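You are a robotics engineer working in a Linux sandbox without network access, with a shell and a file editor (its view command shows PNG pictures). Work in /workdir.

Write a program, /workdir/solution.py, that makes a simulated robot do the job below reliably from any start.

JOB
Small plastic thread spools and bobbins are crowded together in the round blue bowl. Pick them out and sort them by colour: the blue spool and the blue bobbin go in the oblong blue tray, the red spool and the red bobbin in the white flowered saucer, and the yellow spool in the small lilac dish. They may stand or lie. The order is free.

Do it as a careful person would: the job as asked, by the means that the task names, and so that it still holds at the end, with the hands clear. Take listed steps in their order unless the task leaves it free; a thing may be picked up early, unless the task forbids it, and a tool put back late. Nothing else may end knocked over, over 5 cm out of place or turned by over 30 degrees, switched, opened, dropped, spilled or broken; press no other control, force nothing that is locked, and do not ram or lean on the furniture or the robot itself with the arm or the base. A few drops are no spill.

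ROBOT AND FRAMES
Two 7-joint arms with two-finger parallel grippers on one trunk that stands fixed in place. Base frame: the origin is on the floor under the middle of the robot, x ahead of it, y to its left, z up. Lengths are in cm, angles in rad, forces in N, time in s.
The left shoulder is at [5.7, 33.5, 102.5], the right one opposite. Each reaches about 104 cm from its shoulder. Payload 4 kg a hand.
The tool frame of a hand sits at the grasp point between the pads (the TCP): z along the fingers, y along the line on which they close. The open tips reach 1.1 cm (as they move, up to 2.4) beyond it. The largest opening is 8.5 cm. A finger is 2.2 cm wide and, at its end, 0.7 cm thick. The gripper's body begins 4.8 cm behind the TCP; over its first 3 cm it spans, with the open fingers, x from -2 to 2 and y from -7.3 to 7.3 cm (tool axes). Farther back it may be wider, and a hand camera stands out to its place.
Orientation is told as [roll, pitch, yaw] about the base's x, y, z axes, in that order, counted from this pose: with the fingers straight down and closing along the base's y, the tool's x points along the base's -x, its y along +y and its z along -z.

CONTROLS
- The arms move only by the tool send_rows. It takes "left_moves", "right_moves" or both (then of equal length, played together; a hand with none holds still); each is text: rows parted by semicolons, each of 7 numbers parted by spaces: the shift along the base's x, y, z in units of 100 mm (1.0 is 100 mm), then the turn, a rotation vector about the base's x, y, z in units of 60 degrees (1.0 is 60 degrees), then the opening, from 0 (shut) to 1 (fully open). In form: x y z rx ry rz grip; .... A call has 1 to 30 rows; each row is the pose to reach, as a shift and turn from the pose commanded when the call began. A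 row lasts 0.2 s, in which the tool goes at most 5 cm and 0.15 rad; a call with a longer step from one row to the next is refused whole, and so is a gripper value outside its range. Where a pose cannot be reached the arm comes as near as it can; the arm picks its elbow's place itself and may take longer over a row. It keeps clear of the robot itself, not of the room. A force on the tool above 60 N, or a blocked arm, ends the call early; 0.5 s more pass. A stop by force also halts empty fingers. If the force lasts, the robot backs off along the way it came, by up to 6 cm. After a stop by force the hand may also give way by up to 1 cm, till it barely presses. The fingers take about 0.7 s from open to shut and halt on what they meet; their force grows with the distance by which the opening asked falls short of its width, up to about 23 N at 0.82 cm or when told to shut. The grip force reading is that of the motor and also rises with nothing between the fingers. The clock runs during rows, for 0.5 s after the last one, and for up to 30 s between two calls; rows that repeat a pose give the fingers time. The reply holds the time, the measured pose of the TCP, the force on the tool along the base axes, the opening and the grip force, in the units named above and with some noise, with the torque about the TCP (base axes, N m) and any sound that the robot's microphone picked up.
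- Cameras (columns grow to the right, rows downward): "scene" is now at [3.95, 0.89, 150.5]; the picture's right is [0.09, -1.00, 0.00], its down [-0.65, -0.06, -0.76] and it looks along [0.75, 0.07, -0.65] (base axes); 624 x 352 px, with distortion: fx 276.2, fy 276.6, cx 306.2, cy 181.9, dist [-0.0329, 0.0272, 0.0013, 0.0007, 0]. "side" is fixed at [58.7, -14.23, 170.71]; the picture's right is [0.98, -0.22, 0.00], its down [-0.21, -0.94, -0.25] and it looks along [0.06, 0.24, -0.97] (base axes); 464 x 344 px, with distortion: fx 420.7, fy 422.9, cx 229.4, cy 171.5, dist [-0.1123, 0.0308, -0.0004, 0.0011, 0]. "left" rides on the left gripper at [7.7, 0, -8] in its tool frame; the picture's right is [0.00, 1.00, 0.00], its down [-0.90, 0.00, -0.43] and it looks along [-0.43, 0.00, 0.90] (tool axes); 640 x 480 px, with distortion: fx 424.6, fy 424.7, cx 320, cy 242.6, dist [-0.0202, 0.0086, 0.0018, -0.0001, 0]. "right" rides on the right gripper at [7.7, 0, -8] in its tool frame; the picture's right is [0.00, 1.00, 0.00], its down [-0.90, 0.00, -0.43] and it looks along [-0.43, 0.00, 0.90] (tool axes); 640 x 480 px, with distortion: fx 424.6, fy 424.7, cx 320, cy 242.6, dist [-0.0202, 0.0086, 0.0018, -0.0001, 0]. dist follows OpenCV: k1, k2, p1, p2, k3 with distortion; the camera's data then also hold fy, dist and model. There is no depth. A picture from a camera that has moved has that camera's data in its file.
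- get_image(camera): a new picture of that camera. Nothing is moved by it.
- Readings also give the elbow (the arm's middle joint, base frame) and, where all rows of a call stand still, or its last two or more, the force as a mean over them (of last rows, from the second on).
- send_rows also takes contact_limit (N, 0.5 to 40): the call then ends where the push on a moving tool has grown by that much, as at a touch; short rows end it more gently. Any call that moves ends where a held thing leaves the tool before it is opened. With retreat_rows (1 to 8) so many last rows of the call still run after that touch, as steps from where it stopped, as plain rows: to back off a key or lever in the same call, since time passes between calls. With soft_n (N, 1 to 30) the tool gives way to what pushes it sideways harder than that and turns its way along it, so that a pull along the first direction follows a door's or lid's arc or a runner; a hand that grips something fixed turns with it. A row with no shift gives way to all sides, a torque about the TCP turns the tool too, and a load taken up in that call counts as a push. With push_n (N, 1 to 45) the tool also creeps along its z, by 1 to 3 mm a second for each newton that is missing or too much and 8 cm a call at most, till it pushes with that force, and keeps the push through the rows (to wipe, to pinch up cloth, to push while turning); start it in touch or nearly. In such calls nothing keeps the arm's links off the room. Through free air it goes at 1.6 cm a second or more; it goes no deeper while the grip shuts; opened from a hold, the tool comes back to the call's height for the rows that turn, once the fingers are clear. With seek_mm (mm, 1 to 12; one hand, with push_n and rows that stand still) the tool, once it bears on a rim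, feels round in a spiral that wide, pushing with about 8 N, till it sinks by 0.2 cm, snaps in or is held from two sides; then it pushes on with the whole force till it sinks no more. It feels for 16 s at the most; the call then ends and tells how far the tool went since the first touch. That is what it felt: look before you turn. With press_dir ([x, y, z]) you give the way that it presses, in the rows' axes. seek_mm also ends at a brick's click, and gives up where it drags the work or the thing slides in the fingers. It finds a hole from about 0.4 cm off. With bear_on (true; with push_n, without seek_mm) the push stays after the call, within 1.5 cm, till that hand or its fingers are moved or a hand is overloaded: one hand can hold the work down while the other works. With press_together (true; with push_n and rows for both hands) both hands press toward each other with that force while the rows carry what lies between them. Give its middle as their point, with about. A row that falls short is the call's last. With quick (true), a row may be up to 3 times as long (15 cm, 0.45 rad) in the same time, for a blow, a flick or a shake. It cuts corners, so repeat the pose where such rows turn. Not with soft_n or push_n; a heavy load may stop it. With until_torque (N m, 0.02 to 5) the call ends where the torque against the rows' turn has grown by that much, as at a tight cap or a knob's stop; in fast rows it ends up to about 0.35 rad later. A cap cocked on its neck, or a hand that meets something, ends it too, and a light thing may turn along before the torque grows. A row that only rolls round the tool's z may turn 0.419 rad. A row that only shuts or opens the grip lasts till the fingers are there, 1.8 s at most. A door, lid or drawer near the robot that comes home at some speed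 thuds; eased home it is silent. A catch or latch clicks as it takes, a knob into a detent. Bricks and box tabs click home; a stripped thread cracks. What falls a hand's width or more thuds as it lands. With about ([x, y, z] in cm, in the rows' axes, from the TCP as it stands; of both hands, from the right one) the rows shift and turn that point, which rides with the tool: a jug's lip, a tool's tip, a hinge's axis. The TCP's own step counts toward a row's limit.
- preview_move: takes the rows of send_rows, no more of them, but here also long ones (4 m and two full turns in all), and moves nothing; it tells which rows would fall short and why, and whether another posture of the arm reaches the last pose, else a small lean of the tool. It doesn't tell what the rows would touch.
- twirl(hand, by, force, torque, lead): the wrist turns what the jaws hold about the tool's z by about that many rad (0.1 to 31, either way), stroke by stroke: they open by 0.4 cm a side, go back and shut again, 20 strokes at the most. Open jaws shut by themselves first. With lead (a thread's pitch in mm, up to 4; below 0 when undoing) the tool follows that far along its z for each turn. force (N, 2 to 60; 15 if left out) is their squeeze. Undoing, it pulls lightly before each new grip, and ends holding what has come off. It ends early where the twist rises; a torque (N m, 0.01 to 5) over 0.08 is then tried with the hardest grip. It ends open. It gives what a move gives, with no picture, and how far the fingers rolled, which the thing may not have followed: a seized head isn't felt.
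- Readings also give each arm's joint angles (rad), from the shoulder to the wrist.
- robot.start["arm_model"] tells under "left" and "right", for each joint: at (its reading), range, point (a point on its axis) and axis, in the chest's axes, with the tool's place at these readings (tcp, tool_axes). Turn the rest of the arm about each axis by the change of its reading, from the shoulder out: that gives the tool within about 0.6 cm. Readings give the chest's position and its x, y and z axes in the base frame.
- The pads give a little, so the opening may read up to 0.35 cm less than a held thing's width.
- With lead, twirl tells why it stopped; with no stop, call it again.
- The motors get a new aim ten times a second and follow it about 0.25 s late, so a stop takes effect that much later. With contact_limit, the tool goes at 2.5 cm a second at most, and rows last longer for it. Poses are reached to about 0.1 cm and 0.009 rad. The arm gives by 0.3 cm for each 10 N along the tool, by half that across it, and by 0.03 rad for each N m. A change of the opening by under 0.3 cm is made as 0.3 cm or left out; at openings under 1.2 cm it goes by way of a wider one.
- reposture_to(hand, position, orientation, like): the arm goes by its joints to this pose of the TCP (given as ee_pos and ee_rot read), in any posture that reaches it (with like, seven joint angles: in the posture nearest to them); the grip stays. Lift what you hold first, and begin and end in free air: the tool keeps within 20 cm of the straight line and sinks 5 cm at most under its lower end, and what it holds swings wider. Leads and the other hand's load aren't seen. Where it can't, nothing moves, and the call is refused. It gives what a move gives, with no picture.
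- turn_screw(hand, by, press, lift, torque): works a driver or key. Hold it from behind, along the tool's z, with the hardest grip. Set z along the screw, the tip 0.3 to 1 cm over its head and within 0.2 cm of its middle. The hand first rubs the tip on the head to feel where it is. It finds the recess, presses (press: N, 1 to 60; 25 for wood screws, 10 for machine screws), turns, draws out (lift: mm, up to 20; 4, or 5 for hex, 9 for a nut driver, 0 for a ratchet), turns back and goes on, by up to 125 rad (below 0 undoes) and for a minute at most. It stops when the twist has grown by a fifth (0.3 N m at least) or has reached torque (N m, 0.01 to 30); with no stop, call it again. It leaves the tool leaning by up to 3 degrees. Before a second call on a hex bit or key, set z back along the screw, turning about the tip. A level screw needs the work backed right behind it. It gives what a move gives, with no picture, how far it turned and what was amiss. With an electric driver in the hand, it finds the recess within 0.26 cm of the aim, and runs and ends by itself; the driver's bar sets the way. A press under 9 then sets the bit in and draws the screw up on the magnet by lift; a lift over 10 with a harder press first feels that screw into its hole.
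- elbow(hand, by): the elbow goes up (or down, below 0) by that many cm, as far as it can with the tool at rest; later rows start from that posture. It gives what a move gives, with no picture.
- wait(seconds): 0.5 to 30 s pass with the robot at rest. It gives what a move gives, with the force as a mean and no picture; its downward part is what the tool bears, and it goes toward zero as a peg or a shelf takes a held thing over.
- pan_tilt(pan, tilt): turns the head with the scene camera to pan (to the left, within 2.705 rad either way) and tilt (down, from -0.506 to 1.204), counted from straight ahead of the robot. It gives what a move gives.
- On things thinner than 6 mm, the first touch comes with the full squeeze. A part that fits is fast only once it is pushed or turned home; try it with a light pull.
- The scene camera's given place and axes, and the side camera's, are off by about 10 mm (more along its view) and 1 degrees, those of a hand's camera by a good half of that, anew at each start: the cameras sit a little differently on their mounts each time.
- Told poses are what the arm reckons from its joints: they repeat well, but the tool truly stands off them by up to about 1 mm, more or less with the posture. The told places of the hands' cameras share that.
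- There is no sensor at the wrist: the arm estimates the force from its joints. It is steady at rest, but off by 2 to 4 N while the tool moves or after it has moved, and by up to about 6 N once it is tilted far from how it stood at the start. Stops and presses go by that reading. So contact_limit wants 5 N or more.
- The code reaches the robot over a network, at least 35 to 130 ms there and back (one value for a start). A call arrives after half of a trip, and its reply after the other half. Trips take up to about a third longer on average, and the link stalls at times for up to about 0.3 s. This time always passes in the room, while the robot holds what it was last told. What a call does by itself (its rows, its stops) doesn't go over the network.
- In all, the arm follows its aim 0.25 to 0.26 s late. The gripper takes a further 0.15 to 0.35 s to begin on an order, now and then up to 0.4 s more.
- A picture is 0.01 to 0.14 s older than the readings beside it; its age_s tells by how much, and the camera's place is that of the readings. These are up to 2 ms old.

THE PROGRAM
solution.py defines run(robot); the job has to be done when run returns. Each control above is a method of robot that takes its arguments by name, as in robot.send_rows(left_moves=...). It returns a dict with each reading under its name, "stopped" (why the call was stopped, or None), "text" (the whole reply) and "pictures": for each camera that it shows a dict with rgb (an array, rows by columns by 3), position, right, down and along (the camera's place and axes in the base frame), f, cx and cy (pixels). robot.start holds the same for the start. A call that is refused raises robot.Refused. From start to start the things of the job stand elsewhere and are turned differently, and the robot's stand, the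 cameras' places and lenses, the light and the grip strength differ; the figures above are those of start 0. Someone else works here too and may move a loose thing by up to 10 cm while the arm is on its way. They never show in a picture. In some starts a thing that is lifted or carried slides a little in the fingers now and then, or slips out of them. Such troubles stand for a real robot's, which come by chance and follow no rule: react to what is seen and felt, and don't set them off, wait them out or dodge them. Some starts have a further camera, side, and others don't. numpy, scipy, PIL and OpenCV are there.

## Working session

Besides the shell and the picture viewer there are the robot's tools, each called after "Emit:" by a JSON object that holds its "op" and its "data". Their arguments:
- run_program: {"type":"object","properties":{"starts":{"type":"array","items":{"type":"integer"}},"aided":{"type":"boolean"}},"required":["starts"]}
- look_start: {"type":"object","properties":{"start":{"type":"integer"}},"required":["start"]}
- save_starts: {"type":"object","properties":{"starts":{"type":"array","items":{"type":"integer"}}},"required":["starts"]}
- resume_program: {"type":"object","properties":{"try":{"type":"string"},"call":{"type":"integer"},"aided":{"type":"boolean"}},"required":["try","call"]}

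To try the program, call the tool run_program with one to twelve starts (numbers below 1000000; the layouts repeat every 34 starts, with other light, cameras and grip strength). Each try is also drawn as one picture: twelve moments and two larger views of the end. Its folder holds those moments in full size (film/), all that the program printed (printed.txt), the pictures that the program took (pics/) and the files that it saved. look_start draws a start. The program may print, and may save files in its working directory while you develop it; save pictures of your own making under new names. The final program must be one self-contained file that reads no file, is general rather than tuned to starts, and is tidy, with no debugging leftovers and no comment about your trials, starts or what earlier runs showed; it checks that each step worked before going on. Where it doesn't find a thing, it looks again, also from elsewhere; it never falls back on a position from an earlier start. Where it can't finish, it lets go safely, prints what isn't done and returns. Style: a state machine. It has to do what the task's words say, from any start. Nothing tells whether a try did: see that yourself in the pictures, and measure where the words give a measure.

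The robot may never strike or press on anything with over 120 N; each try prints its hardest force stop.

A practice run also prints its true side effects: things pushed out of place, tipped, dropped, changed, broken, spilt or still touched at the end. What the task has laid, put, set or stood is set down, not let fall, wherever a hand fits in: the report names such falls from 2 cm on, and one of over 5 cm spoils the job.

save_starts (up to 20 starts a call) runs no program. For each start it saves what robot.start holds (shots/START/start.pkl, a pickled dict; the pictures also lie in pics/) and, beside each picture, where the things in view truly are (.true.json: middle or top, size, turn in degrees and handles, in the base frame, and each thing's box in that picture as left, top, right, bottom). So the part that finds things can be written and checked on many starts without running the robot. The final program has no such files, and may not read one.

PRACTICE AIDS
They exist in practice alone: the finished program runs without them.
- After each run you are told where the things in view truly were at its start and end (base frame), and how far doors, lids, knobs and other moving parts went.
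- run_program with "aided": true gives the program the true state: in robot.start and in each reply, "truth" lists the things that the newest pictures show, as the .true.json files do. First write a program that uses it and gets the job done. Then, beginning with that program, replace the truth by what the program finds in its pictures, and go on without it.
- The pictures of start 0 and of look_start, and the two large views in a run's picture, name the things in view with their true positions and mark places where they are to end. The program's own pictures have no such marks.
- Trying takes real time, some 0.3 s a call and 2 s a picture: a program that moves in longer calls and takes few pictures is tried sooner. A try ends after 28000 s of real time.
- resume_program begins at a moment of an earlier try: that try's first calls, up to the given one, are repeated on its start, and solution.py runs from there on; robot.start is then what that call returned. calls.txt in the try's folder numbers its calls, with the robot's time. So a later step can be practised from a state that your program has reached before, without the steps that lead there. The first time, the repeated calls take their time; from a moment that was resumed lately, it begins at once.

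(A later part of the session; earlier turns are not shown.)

View /tmp/v/m212.png

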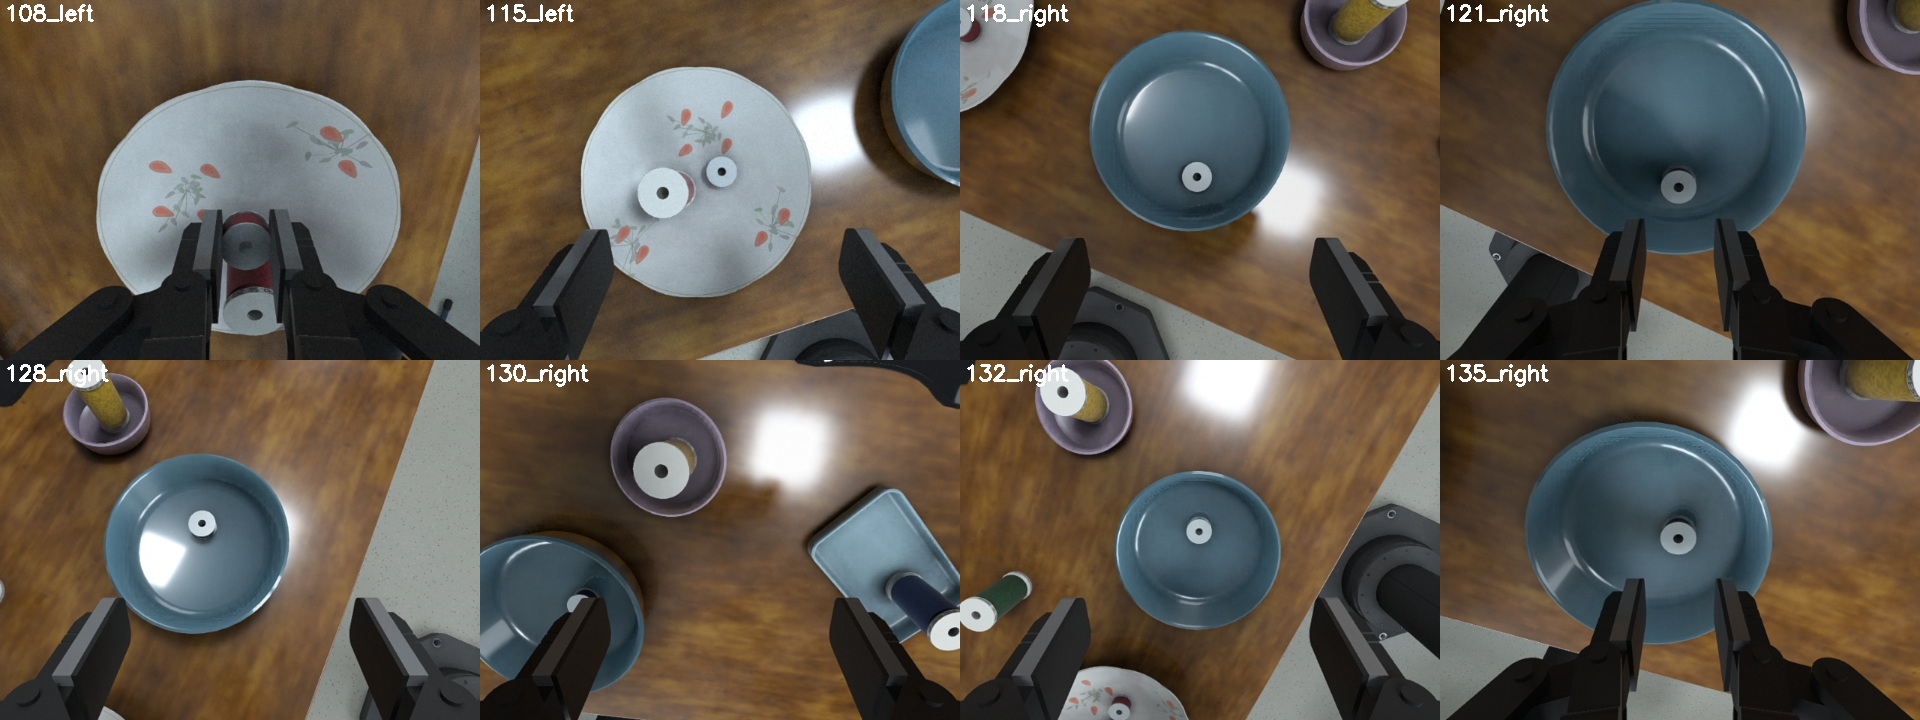

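View /tmp/v/end.png

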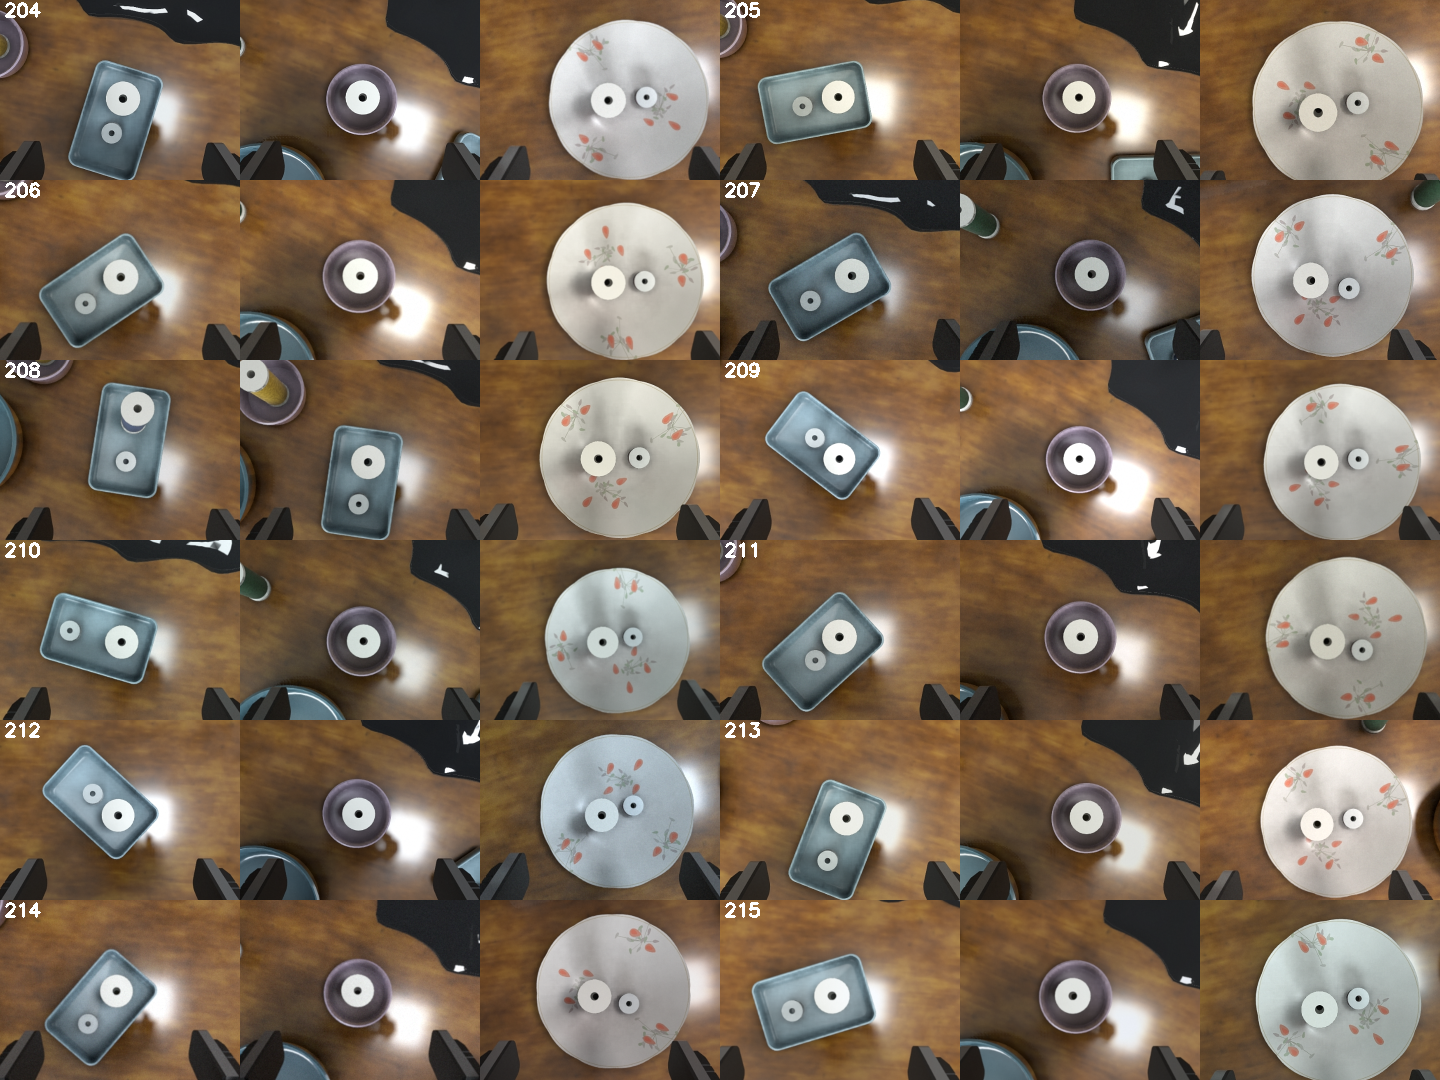

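Emit:
{"op": "run_program", "data": {"starts": [216,217,218,219,220,221,222,223,224,225,226,227]}}

```text
start 216: the program ran to its end; ended at 251 s after 118 calls; force stops 0; side effects: none; picture: runs/033_start216/film.png
truly, at the start (base frame, cm): thread spool middle [74.4, -2.9, 78.1], turned -90.0 degrees; bobbin tray top [76.0, -14.7, 75.2], turned 172.0 degrees; thread spool middle [74.4, 2.5, 78.1], turned -90.0 degrees; pin saucer top [80.1, 27.8, 75.6], turned -10.0 degrees; thread spool middle [76.7, -0.2, 78.1], turned -90.0 degrees; lilac dish top [87.0, -5.2, 75.4], turned -90.0 degrees; wound bobbin middle [71.5, -1.8, 76.0], turned -90.0 degrees; wound bobbin middle [71.5, 1.4, 76.0], turned -90.0 degrees
truly, at the end (base frame, cm): thread spool middle [75.5, -16.9, 78.1], turned -138.0 degrees; bobbin tray top [76.0, -14.7, 75.2], turned 172.0 degrees; thread spool middle [79.9, 29.6, 78.4], turned -33.0 degrees; pin saucer top [80.0, 27.8, 75.6], turned -11.0 degrees; thread spool middle [87.0, -5.1, 78.1], turned -71.0 degrees; lilac dish top [87.0, -5.2, 75.4], turned -90.0 degrees; wound bobbin middle [76.2, -11.5, 76.0], turned -39.0 degrees; wound bobbin middle [78.7, 26.6, 76.2], turned 2.0 degrees; flowered saucer middle [80.0, 27.8, 76.4], turned -11.0 degrees
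All five are sorted.

start 217: the program ran to its end; ended at 246 s after 118 calls; force stops 0; side effects: none; picture: runs/033_start217/film.png
truly, at the start (base frame, cm): thread spool middle [74.4, -2.9, 78.1], turned -90.0 degrees; bobbin tray top [78.6, -20.1, 75.2], turned 163.0 degrees; thread spool middle [74.4, 2.5, 78.1], turned -90.0 degrees; pin saucer top [77.7, 20.7, 75.6], turned -2.0 degrees; thread spool middle [76.7, -0.2, 78.1], turned -90.0 degrees; lilac dish top [87.3, -7.9, 75.4], turned -179.0 degrees; wound bobbin middle [71.5, -1.8, 76.0], turned -90.0 degrees; wound bobbin middle [71.5, 1.4, 76.0], turned -90.0 degrees; flowered saucer middle [77.7, 20.7, 76.4], turned -2.0 degrees; button bowl middle [74.0, -0.2, 76.7], turned -90.0 degrees; bobbin tray middle [78.6, -20.1, 75.8], turned 163.0 degrees; thread spool middle [87.5, 9.8, 77.7], turned -90.0 degrees
truly, at the end (base frame, cm): thread spool middle [78.2, -22.5, 78.1], turned -142.0 degrees; bobbin tray top [78.6, -20.1, 75.2], turned 163.0 degrees; thread spool middle [77.7, 22.4, 78.4], turned -38.0 degrees; pin saucer top [77.7, 20.7, 75.6], turned -2.0 degrees; thread spool middle [87.4, -8.2, 78.1], turned -73.0 degrees; lilac dish top [87.3, -7.9, 75.4], turned -179.0 degrees; wound bobbin middle [79.5, -17.0, 76.0], turned -39.0 degrees; wound bobbin middle [76.4, 19.1, 76.2], turned 17.0 degrees
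All five are sorted.

start 218: the program ran to its end; ended at 250 s after 116 calls; force stops 0; side effects: none; picture: runs/033_start218/film.png
truly, at the start (base frame, cm): thread spool middle [69.4, -2.9, 78.1], turned -90.0 degrees; bobbin tray top [78.1, -17.3, 75.2], turned 73.0 degrees; thread spool middle [69.4, 2.5, 78.1], turned -90.0 degrees; pin saucer top [74.0, 27.9, 75.6], turned 160.0 degrees; thread spool middle [71.7, -0.2, 78.1], turned -90.0 degrees; lilac dish top [82.0, -5.2, 75.4], turned -90.0 degrees; wound bobbin middle [66.5, -1.8, 76.0], turned -90.0 degrees; wound bobbin middle [66.5, 1.4, 76.0], turned -90.0 degrees; bobbin tray middle [78.1, -17.3, 75.8], turned 73.0 degrees; button bowl middle [69.0, -0.2, 76.7], turned -90.0 degrees
truly, at the end (base frame, cm): thread spool middle [80.1, -18.1, 78.1], turned -139.0 degrees; bobbin tray top [78.1, -17.3, 75.2], turned 73.0 degrees; thread spool middle [74.0, 29.8, 78.4], turned -25.0 degrees; pin saucer top [74.0, 27.9, 75.6], turned 160.0 degrees; thread spool middle [82.1, -5.2, 78.1], turned -60.0 degrees; lilac dish top [82.0, -5.2, 75.4], turned -90.0 degrees; wound bobbin middle [76.0, -16.8, 76.0], turned -128.0 degrees; wound bobbin middle [74.1, 26.1, 76.2], turned -105.0 degrees; flowered saucer middle [74.0, 27.9, 76.4], turned 160.0 degrees
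All five are sorted.

start 219: the program ran to its end; ended at 263 s after 125 calls; force stops 0; side effects: none; picture: runs/033_start219/film.png
truly, at the start (base frame, cm): thread spool middle [74.4, -2.9, 78.1], turned -90.0 degrees; bobbin tray top [81.0, -18.6, 75.2], turned 70.0 degrees; thread spool middle [74.4, 2.5, 78.1], turned -90.0 degrees; pin saucer top [74.2, 21.5, 75.6], turned 173.0 degrees; thread spool middle [76.7, -0.2, 78.1], turned -90.0 degrees; lilac dish top [87.0, -5.2, 75.4], turned -90.0 degrees; wound bobbin middle [71.5, -1.8, 76.0], turned -90.0 degrees; wound bobbin middle [71.5, 1.4, 76.0], turned -90.0 degrees; flowered saucer middle [74.2, 21.5, 76.4], turned 173.0 degrees; button bowl middle [74.0, -0.2, 76.7], turned -90.0 degrees; bobbin tray middle [81.0, -18.6, 75.8], turned 70.0 degrees; thread spool middle [87.5, 9.8, 77.7], turned -90.0 degrees
truly, at the end (base frame, cm): thread spool middle [83.3, -19.6, 78.1], turned -141.0 degrees; bobbin tray top [81.0, -18.6, 75.2], turned 70.0 degrees; thread spool middle [74.1, 23.2, 78.4], turned -38.0 degrees; pin saucer top [74.2, 21.5, 75.6], turned 173.0 degrees; thread spool middle [87.0, -5.4, 78.1], turned -71.0 degrees; lilac dish top [87.0, -5.2, 75.4], turned -90.0 degrees; wound bobbin middle [79.0, -18.1, 76.0], turned -137.0 degrees; wound bobbin middle [74.3, 19.6, 76.2], turned -13.0 degrees; flowered saucer middle [74.2, 21.5, 76.4], turned 173.0 degrees
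The red bobbin: something is in the fingers' way.
All five are sorted.

start 220: the program ran to its end; ended at 240 s after 112 calls; force stops 0; side effects: none; picture: runs/033_start220/film.png
truly, at the start (base frame, cm): thread spool middle [64.4, 2.1, 78.1], turned -90.0 degrees; bobbin tray top [73.3, -8.4, 75.2], turned 75.0 degrees; thread spool middle [64.4, 7.5, 78.1], turned -90.0 degrees; pin saucer top [63.3, 28.9, 75.6], turned -104.0 degrees; thread spool middle [66.7, 4.8, 78.1], turned -90.0 degrees; lilac dish top [75.5, 2.1, 75.4], turned -78.0 degrees; wound bobbin middle [61.5, 3.2, 76.0], turned -90.0 degrees; wound bobbin middle [61.5, 6.4, 76.0], turned -90.0 degrees; button bowl middle [64.0, 4.8, 76.7], turned -90.0 degrees; flowered saucer middle [63.3, 28.9, 76.4], turned -104.0 degrees; bobbin tray middle [73.3, -8.4, 75.8], turned 75.0 degrees; lilac dish middle [75.5, 2.1, 76.1], turned -78.0 degrees
truly, at the end (base frame, cm): thread spool middle [75.4, -9.0, 78.1], turned -131.0 degrees; bobbin tray top [73.3, -8.4, 75.2], turned 75.0 degrees; thread spool middle [63.2, 30.6, 78.4], turned -32.0 degrees; pin saucer top [63.3, 28.9, 75.6], turned -104.0 degrees; thread spool middle [75.6, 1.9, 78.1], turned -114.0 degrees; lilac dish top [75.5, 2.1, 75.4], turned -78.0 degrees; wound bobbin middle [72.1, -8.3, 76.0], turned -129.0 degrees; wound bobbin middle [63.2, 26.9, 76.2], turned -136.0 degrees; flowered saucer middle [63.3, 28.9, 76.4], turned -104.0 degrees
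All five are sorted.

start 221: the program ran to its end; ended at 244 s after 117 calls; force stops 0; side effects: none; picture: runs/033_start221/film.png
truly, at the start (base frame, cm): thread spool middle [74.4, -2.9, 78.1], turned -90.0 degrees; bobbin tray top [82.4, -18.0, 75.2], turned 176.0 degrees; thread spool middle [74.4, 2.5, 78.1], turned -90.0 degrees; pin saucer top [75.8, 21.0, 75.6], turned -105.0 degrees; thread spool middle [76.7, -0.2, 78.1], turned -90.0 degrees; lilac dish top [87.0, -5.2, 75.4], turned -90.0 degrees; wound bobbin middle [71.5, -1.8, 76.0], turned -90.0 degrees; wound bobbin middle [71.5, 1.4, 76.0], turned -90.0 degrees; flowered saucer middle [75.8, 21.0, 76.4], turned -105.0 degrees; button bowl middle [74.0, -0.2, 76.7], turned -90.0 degrees; bobbin tray middle [82.4, -18.0, 75.8], turned 176.0 degrees; thread spool middle [87.5, 9.8, 77.7], turned -90.0 degrees
truly, at the end (base frame, cm): thread spool middle [82.3, -20.2, 78.1], turned -141.0 degrees; bobbin tray top [82.4, -18.0, 75.2], turned 176.0 degrees; thread spool middle [75.8, 22.9, 78.4], turned -37.0 degrees; pin saucer top [75.8, 21.0, 75.6], turned -105.0 degrees; thread spool middle [87.1, -5.2, 78.1], turned -54.0 degrees; lilac dish top [87.0, -5.2, 75.4], turned -90.0 degrees; wound bobbin middle [81.3, -15.7, 76.0], turned -134.0 degrees; wound bobbin middle [74.4, 19.5, 76.2], turned 12.0 degrees; flowered saucer middle [75.8, 21.0, 76.4], turned -105.0 degrees
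All five are sorted.

start 222: the program ran to its end; ended at 251 s after 116 calls; force stops 0; side effects: none; picture: runs/033_start222/film.png
truly, at the start (base frame, cm): thread spool middle [69.4, -7.9, 78.1], turned -90.0 degrees; bobbin tray top [75.6, -29.2, 75.2], turned -148.0 degrees; thread spool middle [69.4, -2.5, 78.1], turned -90.0 degrees; pin saucer top [71.0, 12.8, 75.6], turned -90.0 degrees; thread spool middle [71.7, -5.2, 78.1], turned -90.0 degrees; lilac dish top [82.5, -14.1, 75.4], turned 177.0 degrees; wound bobbin middle [66.5, -6.8, 76.0], turned -90.0 degrees; wound bobbin middle [66.5, -3.6, 76.0], turned -90.0 degrees; button bowl middle [69.0, -5.2, 76.7], turned -90.0 degrees; bobbin tray middle [75.6, -29.2, 75.8], turned -148.0 degrees; flowered saucer middle [71.0, 12.8, 76.4], turned -90.0 degrees; lilac dish middle [82.5, -14.1, 76.1], turned 177.0 degrees
truly, at the end (base frame, cm): thread spool middle [76.9, -30.9, 78.1], turned -157.0 degrees; bobbin tray top [75.6, -29.2, 75.2], turned -148.0 degrees; thread spool middle [71.2, 14.7, 78.4], turned -38.0 degrees; pin saucer top [71.0, 12.8, 75.6], turned -90.0 degrees; thread spool middle [82.4, -14.0, 78.1], turned -76.0 degrees; lilac dish top [82.5, -14.1, 75.4], turned 177.0 degrees; wound bobbin middle [74.3, -27.3, 76.0], turned -174.0 degrees; wound bobbin middle [70.9, 10.9, 76.2], turned -123.0 degrees; bobbin tray middle [75.6, -29.2, 75.8], turned -148.0 degrees
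All five are sorted.

start 223: the program ran to its end; ended at 280 s after 130 calls; force stops 0; side effects: none; picture: runs/033_start223/film.png
truly, at the start (base frame, cm): thread spool middle [69.4, -2.9, 78.1], turned -90.0 degrees; bobbin tray top [76.5, -16.6, 75.2], turned 164.0 degrees; thread spool middle [69.4, 2.5, 78.1], turned -90.0 degrees; pin saucer top [76.6, 28.0, 75.6], turned 11.0 degrees; thread spool middle [71.7, -0.2, 78.1], turned -90.0 degrees; lilac dish top [82.0, -5.2, 75.4], turned -90.0 degrees; wound bobbin middle [66.5, -1.8, 76.0], turned -90.0 degrees; wound bobbin middle [66.5, 1.4, 76.0], turned -90.0 degrees; button bowl middle [69.0, -0.2, 76.7], turned -90.0 degrees; bobbin tray middle [76.5, -16.6, 75.8], turned 164.0 degrees; flowered saucer middle [76.6, 28.0, 76.4], turned 11.0 degrees; lilac dish middle [82.0, -5.2, 76.1], turned -90.0 degrees; thread spool middle [82.5, 9.8, 77.7], turned -90.0 degrees
truly, at the end (base frame, cm): thread spool middle [75.7, -18.8, 78.1], turned -145.0 degrees; bobbin tray top [76.6, -16.6, 75.2], turned 164.0 degrees; thread spool middle [76.7, 30.0, 78.4], turned -32.0 degrees; pin saucer top [76.6, 28.0, 75.6], turned 11.0 degrees; thread spool middle [82.0, -5.1, 78.1], turned -70.0 degrees; lilac dish top [82.0, -5.2, 75.4], turned -90.0 degrees; wound bobbin middle [76.9, -14.3, 76.0], turned -42.0 degrees; wound bobbin middle [75.3, 26.8, 76.2], turned 15.0 degrees; flowered saucer middle [76.6, 28.0, 76.4], turned 11.0 degrees
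The blue bobbin: missed, the fingers shut to 0.0 cm.
All five are sorted.

start 224: the program ran to its end; ended at 249 s after 118 calls; force stops 0; side effects: none; picture: runs/033_start224/film.png
truly, at the start (base frame, cm): thread spool middle [69.4, -2.9, 78.1], turned -90.0 degrees; bobbin tray top [71.8, -22.8, 75.2], turned -120.0 degrees; thread spool middle [69.4, 2.5, 78.1], turned -90.0 degrees; pin saucer top [69.9, 22.1, 75.6], turned 96.0 degrees; thread spool middle [71.7, -0.2, 78.1], turned -90.0 degrees; lilac dish top [82.0, -5.2, 75.4], turned -90.0 degrees; wound bobbin middle [66.5, -1.8, 76.0], turned -90.0 degrees; wound bobbin middle [66.5, 1.4, 76.0], turned -90.0 degrees; flowered saucer middle [69.9, 22.1, 76.4], turned 96.0 degrees; bobbin tray middle [71.8, -22.8, 75.8], turned -120.0 degrees; button bowl middle [69.0, -0.2, 76.7], turned -90.0 degrees
truly, at the end (base frame, cm): thread spool middle [73.6, -24.2, 78.1], turned -152.0 degrees; bobbin tray top [71.8, -22.8, 75.2], turned -119.0 degrees; thread spool middle [69.8, 24.0, 78.4], turned -29.0 degrees; pin saucer top [69.9, 22.1, 75.6], turned 96.0 degrees; thread spool middle [82.0, -5.3, 78.1], turned -70.0 degrees; lilac dish top [82.0, -5.2, 75.4], turned -90.0 degrees; wound bobbin middle [69.0, -21.4, 76.0], turned -153.0 degrees; wound bobbin middle [70.1, 20.3, 76.2], turned -126.0 degrees; flowered saucer middle [69.9, 22.1, 76.4], turned 96.0 degrees; bobbin tray middle [71.8, -22.8, 75.8], turned -119.0 degrees
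All five are sorted.

start 225: the program ran to its end; ended at 249 s after 118 calls; force stops 0; side effects: none; picture: runs/033_start225/film.png
truly, at the start (base frame, cm): thread spool middle [74.4, -2.9, 78.1], turned -90.0 degrees; bobbin tray top [79.0, -20.0, 75.2], turned -151.0 degrees; thread spool middle [74.4, 2.5, 78.1], turned -90.0 degrees; pin saucer top [80.2, 23.4, 75.6], turned -86.0 degrees; thread spool middle [76.7, -0.2, 78.1], turned -90.0 degrees; lilac dish top [87.4, -5.8, 75.4], turned 178.0 degrees; wound bobbin middle [71.5, -1.8, 76.0], turned -90.0 degrees; wound bobbin middle [71.5, 1.4, 76.0], turned -90.0 degrees; button bowl middle [74.0, -0.2, 76.7], turned -90.0 degrees; bobbin tray middle [79.0, -20.0, 75.8], turned -151.0 degrees; flowered saucer middle [80.2, 23.4, 76.4], turned -86.0 degrees
truly, at the end (base frame, cm): thread spool middle [80.2, -22.1, 78.1], turned -142.0 degrees; bobbin tray top [79.0, -20.0, 75.2], turned -151.0 degrees; thread spool middle [80.1, 25.1, 78.4], turned -36.0 degrees; pin saucer top [80.2, 23.4, 75.6], turned -86.0 degrees; thread spool middle [87.4, -6.0, 78.1], turned -71.0 degrees; lilac dish top [87.4, -5.8, 75.4], turned 178.0 degrees; wound bobbin middle [78.0, -18.3, 76.0], turned -161.0 degrees; wound bobbin middle [78.8, 21.8, 76.2], turned 24.0 degrees
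All five are sorted.

start 226: the program ran to its end; ended at 250 s after 118 calls; force stops 0; side effects: none; picture: runs/033_start226/film.png
truly, at the start (base frame, cm): thread spool middle [74.4, -2.9, 78.1], turned -90.0 degrees; bobbin tray top [74.5, -19.8, 75.2], turned -88.0 degrees; thread spool middle [74.4, 2.5, 78.1], turned -90.0 degrees; pin saucer top [76.3, 22.9, 75.6], turned 179.0 degrees; thread spool middle [76.7, -0.2, 78.1], turned -90.0 degrees; lilac dish top [87.0, -5.2, 75.4], turned -90.0 degrees; wound bobbin middle [71.5, -1.8, 76.0], turned -90.0 degrees; wound bobbin middle [71.5, 1.4, 76.0], turned -90.0 degrees; bobbin tray middle [74.5, -19.8, 75.8], turned -88.0 degrees; button bowl middle [74.0, -0.2, 76.7], turned -90.0 degrees
truly, at the end (base frame, cm): thread spool middle [72.3, -19.9, 78.1], turned -141.0 degrees; bobbin tray top [74.5, -19.8, 75.2], turned -88.0 degrees; thread spool middle [76.1, 24.7, 78.4], turned -36.0 degrees; pin saucer top [76.3, 22.9, 75.6], turned 179.0 degrees; thread spool middle [87.0, -5.4, 78.1], turned -71.0 degrees; lilac dish top [87.0, -5.2, 75.4], turned -90.0 degrees; wound bobbin middle [76.7, -19.8, 76.0], turned -123.0 degrees; wound bobbin middle [75.0, 21.5, 76.2], turned 0.0 degrees; flowered saucer middle [76.3, 22.9, 76.4], turned 179.0 degrees; bobbin tray middle [74.5, -19.8, 75.8], turned -88.0 degrees
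All five are sorted.

start 227: the program ran to its end; ended at 264 s after 128 calls; force stops 0; side effects: none; picture: runs/033_start227/film.png
truly, at the start (base frame, cm): thread spool middle [74.4, -2.9, 78.1], turned -90.0 degrees; bobbin tray top [79.7, -21.3, 75.2], turned 45.0 degrees; thread spool middle [74.4, 2.5, 78.1], turned -90.0 degrees; pin saucer top [74.1, 19.6, 75.6], turned -74.0 degrees; thread spool middle [76.7, -0.2, 78.1], turned -90.0 degrees; lilac dish top [87.0, -5.2, 75.4], turned -90.0 degrees; wound bobbin middle [71.5, -1.8, 76.0], turned -90.0 degrees; wound bobbin middle [71.5, 1.4, 76.0], turned -90.0 degrees; flowered saucer middle [74.1, 19.6, 76.4], turned -74.0 degrees; button bowl middle [74.0, -0.2, 76.7], turned -90.0 degrees; bobbin tray middle [79.7, -21.3, 75.8], turned 45.0 degrees
truly, at the end (base frame, cm): thread spool middle [81.2, -23.0, 78.1], turned -143.0 degrees; bobbin tray top [79.7, -21.3, 75.2], turned 45.0 degrees; thread spool middle [74.0, 21.4, 78.4], turned -38.0 degrees; pin saucer top [74.1, 19.6, 75.6], turned -74.0 degrees; thread spool middle [87.0, -5.4, 78.1], turned -71.0 degrees; lilac dish top [87.0, -5.2, 75.4], turned -90.0 degrees; wound bobbin middle [77.4, -19.2, 76.0], turned -163.0 degrees; wound bobbin middle [74.0, 17.4, 76.2], turned 168.0 degrees; flowered saucer middle [74.1, 19.6, 76.4], turned -74.0 degrees
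The red bobbin: missed, the fingers shut to 0.0 cm.
All five are sorted.
```

```bash
cd /workdir && for s in 219 223 227; do echo == $s; ls runs/033_start$s/pics | grep png | tr '\n' ' '; echo; done; grep -n "missed\|fingers' way" solution.py
```

```text
== 219
000_left.png 000_right.png 000_scene.png 000_side.png 006_left.png 008_left.png 011_left.png 013_left.png 016_left.png 020_right.png 022_right.png 025_right.png 027_right.png 030_right.png 033_right.png 036_right.png 041_right.png 043_right.png 051_right.png 055_left.png 058_left.png 063_left.png 065_left.png 073_left.png 077_right.png 079_right.png 084_right.png 086_right.png 093_right.png 097_left.png 100_left.png 105_left.png 107_left.png 109_left.png 112_left.png 116_left.png 119_left.png 126_left.png 129_right.png 131_right.png 136_right.png 138_right.png 145_right.png 147_right.png 149_right.png 153_left.png 
== 223
000_left.png 000_right.png 000_scene.png 000_side.png 006_left.png 008_left.png 011_left.png 013_left.png 016_left.png 020_right.png 022_right.png 025_right.png 027_right.png 030_right.png 033_right.png 036_right.png 041_right.png 043_right.png 051_right.png 057_left.png 060_left.png 065_left.png 067_left.png 075_left.png 079_right.png 081_right.png 086_right.png 088_right.png 095_right.png 099_left.png 102_left.png 106_left.png 109_left.png 116_left.png 118_left.png 122_right.png 124_right.png 131_right.png 133_right.png 136_right.png 138_right.png 142_right.png 145_right.png 151_right.png 153_right.png 156_right.png 159_left.png 
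== 227
000_left.png 000_right.png 000_scene.png 000_side.png 006_left.png 008_left.png 011_left.png 013_left.png 016_left.png 020_right.png 022_right.png 025_right.png 027_right.png 030_right.png 033_right.png 036_right.png 041_right.png 043_right.png 051_right.png 057_left.png 060_left.png 065_left.png 067_left.png 074_left.png 078_right.png 080_right.png 085_right.png 087_right.png 094_right.png 098_left.png 101_left.png 108_left.png 110_left.png 112_left.png 115_left.png 119_left.png 122_left.png 128_left.png 132_right.png 134_right.png 139_right.png 141_right.png 148_right.png 150_right.png 152_right.png 155_left.png 
975:        missed = [not any(self.release_poses(held, [spot], (0, -45, 45))) for spot in vessel.spots()]
976:        if all(missed):
979:        return 8 * np.mean(missed) + 10 * max(0.4 - room, 0)
1086:            way_missed = np.linalg.norm(measured.at - self.pose.at)
1087:            turn_missed = Rotation.from_matrix(measured.axes @ self.pose.axes.T).magnitude()
1088:            if self.reading["stopped"] or way_missed > 0.6 or turn_missed > 0.08:
1397:                self.report("something is in the fingers' way")
1408:            self.report(f"missed, the fingers shut to {arm.read('opening'):.1f} cm")
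```

```bash
cd /workdir && sed -n '/^class Sorter/,$p' solution.py | head -620
```

```text
class Sorter:
    """The state machine. Each state is a method that returns the next state, or None at the end."""

    def __init__(self, robot):
        self.robot = robot
        self.world = World()
        self.arms = {name: Arm(robot, name, self.world) for name in HANDS}
        self.arm = None  # the one that is at work
        self.job = None
        self.reel = None  # the reel in question, while it is on the table
        self.held = None  # the same in the tool's frame, while it is in the hand
        self.grip = None
        self.release = None
        self.goal = None  # where the reel's vessel was last known to be
        self.repeats = 0  # of the present step, after something has changed
        self.picks = Counter()
        self.surveys = 0
        self.surveyed = None  # the middle of the part of the table that the survey has covered
        self.unsearched = None  # the rest of the present search, once one has begun
        self.checked = False

    def run(self):
        state = self.survey
        try:
            for _ in range(MOST_STATES):
                state = state()
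                if state is None:
                    break
        except self.robot.Refused as refusal:
            print("The robot refused a call:", refusal)
        self.finish()

    # ---- knowledge

    def reel_for(self, job):
        matches = [reel for reel in self.world.reels if (reel.kind, reel.colour) == (job.kind, job.colour)]
        return max(matches, key=lambda reel: reel.votes[job.colour], default=None)

    def colourless(self, kind):
        """The reels of a kind whose thread has not been seen well enough yet."""
        return [reel for reel in self.world.reels if reel.kind == kind and not reel.colour]

    def is_done(self, job):
        reel, vessel = self.reel_for(job), self.world.vessels.get(job.vessel)
        return bool(reel and vessel and vessel.holds(reel.centre))

    def needs_moving(self, job):
        """Whether a reel is not in its vessel, or juts out over the rim of one in which it could lie flat."""
        if not self.is_done(job):
            return True
        juts_out = self.world.vessels[job.vessel].room_round(self.reel_for(job).points()) < -0.6
        return juts_out and job.vessel != "dish" and self.picks[job] < 4

    def infer_last_colour(self, kind):
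        """If all reels of a kind but one are known by colour, and one colour is missing, it is that one's."""
        missing = [job.colour for job in JOBS if job.kind == kind and not self.reel_for(job)]
        unknown = self.colourless(kind)
        if len(missing) == len(unknown) == 1 and unknown[0].inspections and not unknown[0].votes["green"]:
            unknown[0].votes[missing[0]] += LEAST_VOTES

    def pick_options(self, job):
        """The hands that can do a job as things stand now."""
        reel, vessel = self.reel_for(job), self.world.vessels[job.vessel]
        for arm in self.arms.values():
            grip = arm.planner.grasp(reel, vessel)
            if grip:
                stretch = np.linalg.norm(vessel.foot - arm.planner.shoulder)
                yield Option(job, arm, grip.clearance <= 0.1, grip.cost + 0.1 * stretch)

    def search_points(self):
        """The points to look at for what is missing: under the hand first, then the table round the bowl."""
        here = np.r_[self.arm.pose.at[:2], self.world.table]
        bowl = self.world.vessels.get("bowl")
        middle = bowl.foot if bowl else self.surveyed
        grid = [middle + (x, y, 0.0) for x in (0.0, 12.0) for y in (-32.0, -16.0, 0.0, 16.0, 32.0)]
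        return [here] + sorted(grid, key=lambda point: np.linalg.norm(point - here))

    # ---- shared actions

    def report(self, trouble):
        print(f"The {self.job.colour} {self.job.kind}: {trouble}.")

    def use(self, arm):
        for other in self.arms.values():
            if other is not arm:
                other.park()
        self.arm = arm

    def nearer_arm(self, point):
        return min(self.arms.values(), key=lambda arm: np.linalg.norm(arm.planner.shoulder - point)
                   - 4.0 * (arm is self.arm))

    def look(self):
        """Takes a picture and learns from it. Returns the reels that it shows on the table."""
        view = self.arm.view()
        if self.held:
            carried = self.held.out_of_hand(view.tool)
            self.held.votes.update(thread_votes(view, carried, self.world))
            view.paint(view.free, carried.points(), 14)
        return absorb(self.world, view)

    def look_down_at(self, point, height=23.0, aside=0.0):
        pose = self.arm.planner.overhead(point, height, aside)
        return self.look() if pose and self.arm.travel(pose) else []

    def look_closely(self, reel, first=0):
        """Looks down on a reel from one viewpoint after another, as glare may hide it from any one.

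        Returns the reels shown with it. If it does not show, it is struck out, to be searched for anew.
        """
        for height, aside in np.roll(CLOSE_VIEWPOINTS, -first, axis=0):
            shown = self.look_down_at(reel.centre, height, aside)
            if reel in shown or reel not in self.world.reels:
                return shown
        self.world.reels.remove(reel)
        return []

    def still_holds(self):
        slipped_out = "left the tool" in str(self.arm.reading["stopped"])
        return self.arm.read("opening") > self.held.width - 0.5 and not slipped_out

    def carry_to(self, pose):
        """Takes the held reel over a pose, no higher than it must. Returns why it stopped short, or None."""
        arm = self.arm
        height = arm.planner.carry_height(arm.pose, pose, self.held)
        start = arm.pose.at_height(height)
        return arm.follow([start] + arm.planner.route(start, pose.at_height(height)), step=2.0, rest=2)

    def lower_to_touch(self, grip):
        """Lowers the held reel until it bears. Returns how far above the grip's pose that was."""
        arm, pose = self.arm, grip.pose
        if not arm.follow([pose.shifted(1.0 * UP)], step=0.5, contact_limit=6):
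            arm.follow([pose.shifted(-grip.leeway * UP)], step=0.2, contact_limit=5)
        return np.linalg.norm((arm.pose.at - pose.at)[:2]) + arm.pose.at[2] - pose.at[2]

    def let_go(self, opening):
        self.reel = self.held.out_of_hand(self.arm.pose)
        self.held = None
        self.world.reels.append(self.reel)
        self.arm.set_opening(opening)
        self.arm.rise()

    # ---- states

    def survey(self):
        """Looks over the table with both hands, and finds its height and the cameras' true mounts."""
        self.surveys += 1
        if self.surveys > 3:
            return None
        ahead = (62.0, 66.0, 57.0)[self.surveys - 1]
        views, middle = [], None
        for arm in self.arms.values():
            arm.park()
        for name, side in HANDS.items():
            self.use(self.arms[name])
            arm = self.arm
            arm.lens = Lens()
            for aside in (24.0, 6.0):
                if not arm.travel(Pose(np.array([ahead, side * aside, 104.0]), -15.0 * side, 32.0)):
                    return self.survey
                views.append(arm.view())
            self.world.table = table_height(*views) if middle is None else middle[2]
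            if self.world.table is None:
                return self.survey
            middle = np.array([ahead + 5.0, 0.0, self.world.table])
            for swing, lean in ((-70.0 * side, 42.0), (0.0, 10.0), (70.0 * side, 42.0)):
                pose = arm.planner.aimed(middle, 28.0, swing, lean)
                if arm.planner.reaches(pose) and arm.travel(pose):
                    views.append(arm.view())
        table = calibrate(views, middle)
        if table is None:
            return self.survey
        self.world.table, self.surveyed = table, middle
        for view in sorted(views, key=lambda view: -view.at[2]):
            absorb(self.world, view)
        return self.choose

    def choose(self):
        """Picks the next reel and the hand for it, or decides what has to be looked at first."""
        for kind in REEL_SIZE:
            self.infer_last_colour(kind)
        waiting = [job for job in JOBS if self.needs_moving(job) and self.picks[job] < MOST_PICKS]
        options = []
        for job in waiting:
            reel, vessel = self.reel_for(job), self.world.vessels.get(job.vessel)
            if reel and vessel:
                options += self.pick_options(job)
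                if not all(option.tight for option in options):
                    break
                continue
            unknown = [other for other in self.colourless(job.kind) if other.inspections < 3]
            if unknown and not reel:
                self.reel = min(unknown, key=lambda other: other.inspections)
                return self.inspect
            if self.unsearched is None:
                self.unsearched = self.search_points()
            if self.unsearched:
                return self.search
        if not options:
            return None if self.checked else self.check
        best = min(options, key=lambda option: (option.tight, option.cost))
        self.job, self.reel = best.job, self.reel_for(best.job)
        self.picks[self.job] += 1
        self.checked, self.unsearched = False, None
        self.use(best.arm)
        return self.approach

    def inspect(self):
        """Looks at a reel from the side to see the colour of its thread."""
        self.use(self.nearer_arm(self.reel.centre))
        poses = self.arm.planner.side_views(self.reel)
        if poses and self.arm.travel(poses[2 * self.reel.inspections % len(poses)]):
            self.look()
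        self.reel.inspections += 1
        return self.choose

    def search(self):
        """Looks at the next part of the table for what is missing."""
        point = self.unsearched.pop(0)
        self.use(self.nearer_arm(point))
        self.look_down_at(point, 30.0)
        return self.choose

    def approach(self):
        """Takes a close look at the reel and its neighbours from above."""
        self.repeats = 0
        shown = self.look_closely(self.reel, self.picks[self.job] - 1)
        return self.hover if self.reel in shown else self.choose

    def hover(self):
        """Brings the open fingers over the reel, and makes sure that nothing has been moved meanwhile."""
        arm, reel = self.arm, self.reel
        vessel = self.world.vessels.get(self.job.vessel)
        grip = arm.planner.grasp(reel, vessel) if vessel else None
        self.repeats += 1
        if grip is None or self.repeats > 3:
            return self.choose
        fingers = gripper_points(grip.opening)
        aimed_at, self.goal = reel.centre, vessel.foot
        if not arm.travel(grip.pose.at_height(self.world.table + SAFE_HEIGHT), grip.opening):
            return self.choose
        self.look()
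        if reel is not self.reel_for(self.job) or self.job.vessel not in self.world.vessels:
            return self.choose
        shift = (reel.centre - aimed_at) * (1, 1, 0)
        self.grip = replace(grip, pose=grip.pose.shifted(shift))
        room = arm.planner.swept_clearance(self.grip.pose.place(fingers), reel)
        return self.descend if np.linalg.norm(shift) < 0.6 and grip.still_fits(room) else self.hover

    def descend(self):
        """Lowers the fingers round the reel, feeling for anything in their way."""
        arm, pose = self.arm, self.grip.pose
        clear = arm.planner.passing_height(pose, pose, gripper_points(self.grip.opening))
        if arm.follow([pose.at_height(min(clear, arm.pose.at[2])), pose], step=0.6, contact_limit=6):
            if np.linalg.norm(arm.pose.at - pose.at) > (1.0 if self.reel.kind == "spool" else 0.45):
                self.report("something is in the fingers' way")
                arm.rise()
                return self.choose
            arm.follow([arm.pose.shifted(0.2 * UP)])
        return self.grasp

    def grasp(self):
        """Shuts the fingers and checks by their opening that they have the reel."""
        arm = self.arm
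        arm.set_opening(0.0)
        if not -0.45 < arm.read("opening") - self.reel.width < 0.2:
            self.report(f"missed, the fingers shut to {arm.read('opening'):.1f} cm")
            arm.set_opening(self.grip.opening)
            arm.rise()
            return self.choose
        held = self.reel.in_hand(arm.pose)
        self.held = replace(held, centre=held.centre * (1, 0, 1), axis=unit(held.axis * (1, 0, 1)),
                            votes=Counter({self.job.colour: LEAST_VOTES}))
        self.grip = replace(self.grip, pose=arm.pose)
        self.world.reels.remove(self.reel)
        return self.lift

    def lift(self):
        """Lifts the reel just clear of the rim, and looks at how it sits and at its colour."""
        arm = self.arm
        self.repeats = 0
        height = self.world.table + 4.5 - arm.pose.at_height(0).place(self.held.points())[:, 2].min()
        stopped = arm.follow([arm.pose.at_height(height)], step=1.2, rest=1)
        if not self.still_holds():
            return self.recover
        if stopped:
            return self.put_back
        self.look()
        return self.carry if self.held.colour == self.job.colour else self.put_back

    def carry(self):
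        """Carries the reel over its place, and makes sure that the vessel is still where it was."""
        arm, name = self.arm, self.job.vessel
        self.repeats += 1
        if self.repeats > 7:
            return self.put_back
        vessel = self.world.vessels.get(name)
        if vessel is None or np.linalg.norm(vessel.foot - self.goal) > 1.5:
            return self.look_again
        more_to_come = any(job.vessel == name and job != self.job and not self.is_done(job) for job in JOBS)
        self.release = arm.planner.release(self.held, vessel, arm.pose, self.grip.pose.at, more_to_come)
        if self.release is None:
            return self.put_back
        stopped = self.carry_to(self.release.pose)
        if not self.still_holds():
            return self.recover
        if stopped:
            return self.put_back
        self.look()
        if not vessel.stands_like(self.world.vessels.get(name)):
            return self.carry
        load = np.vstack([gripper_points(self.release.opening), self.held.points()])
        room = arm.planner.swept_clearance(self.release.pose.place(load), wall_grace=1.0)
        return self.set_down if self.release.still_fits(room) else self.carry

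    def look_again(self):
        """Something has changed at the vessel: looks down on it and its contents, the reel in the hand."""
        arm, name = self.arm, self.job.vessel
        if name in self.world.vessels:
            self.goal = self.world.vessels[name].foot
        pose = arm.planner.overhead(self.goal - 5.0 * heading(arm.planner.outward(self.goal)), 28.0)
        if pose and not self.carry_to(pose):
            arm.follow([pose], step=2.0, rest=2)
        if not self.still_holds():
            return self.recover
        self.look()
        return self.carry if name in self.world.vessels else self.put_back

    def set_down(self):
        """Lowers the reel until the vessel bears it, and lets go."""
        short = self.lower_to_touch(self.release)
        if not self.still_holds():
            return self.recover
        if 1.4 < short < 3.0:  # little enough for the reel to have slid down in the fingers
            self.held = replace(self.held, centre=self.held.centre - 1.1 * UP @ self.arm.pose.axes)
        if short > 1.4:
            self.report(f"it met something above the floor of the {self.job.vessel}")
            return self.look_again
        self.let_go(self.release.opening)
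        return self.verify

    def put_back(self):
        """Sets the reel down where it was taken from."""
        self.report("putting it back")
        self.carry_to(self.grip.pose)
        if self.still_holds():
            self.lower_to_touch(self.grip)
        if not self.still_holds():
            return self.recover
        self.let_go(self.grip.opening)
        return self.verify

    def recover(self):
        """The reel has left the fingers: draws the hand clear and looks at what lies below."""
        self.report("it has left the fingers")
        self.held = None
        self.arm.rise()
        self.look_down_at(self.arm.pose.at, 27.0)
        return self.choose

    def verify(self):
        """Looks at the reel that was just set down."""
        self.look_down_at(self.reel.centre)
        return self.choose

    def check(self):
        """Looks once more at every reel that counts as sorted; one that is not seen there no longer does."""
        shown = []
        for job in sorted(JOBS, key=lambda job: job.vessel == "saucer"):
            reel = self.reel_for(job)
            if self.is_done(job) and reel not in shown:
                self.use(self.nearer_arm(reel.centre))
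                shown += self.look_closely(reel)
        self.checked, self.unsearched = True, None
        return self.choose

    def finish(self):
        """Leaves the hands empty and clear, and reports."""
        try:
            if self.held:
                self.put_back()
            for arm in self.arms.values():
                arm.park()
        except self.robot.Refused as refusal:
            print("The robot refused a call:", refusal)
        undone = [f"the {job.colour} {job.kind} is not seen in the {job.vessel}"
                  for job in JOBS if not self.is_done(job)]
        print("Not done: " + "; ".join(undone) + "." if undone else "All five are sorted.")


def run(robot):
    Sorter(robot).run()
```

```bash
cd /workdir && python3 - <<'E'
import cv2,numpy as np
sets={219:['097_left','100_left','105_left','107_left'],223:['122_right','124_right','131_right','136_right'],227:['098_left','101_left','108_left','112_left']}
rows=[]
for s,n in sets.items():
    ims=[]
    for x in n:
        im=cv2.imread(f'runs/033_start{s}/pics/{x}.png'); im=cv2.resize(im,(480,360)); cv2.putText(im,f'{s} {x}',(4,20),0,0.7,(255,255,255),2); ims.append(im)
    rows.append(np.hstack(ims))
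cv2.imwrite('/tmp/v/m.png',np.vstack(rows))
E
```

```text
(no output)
```

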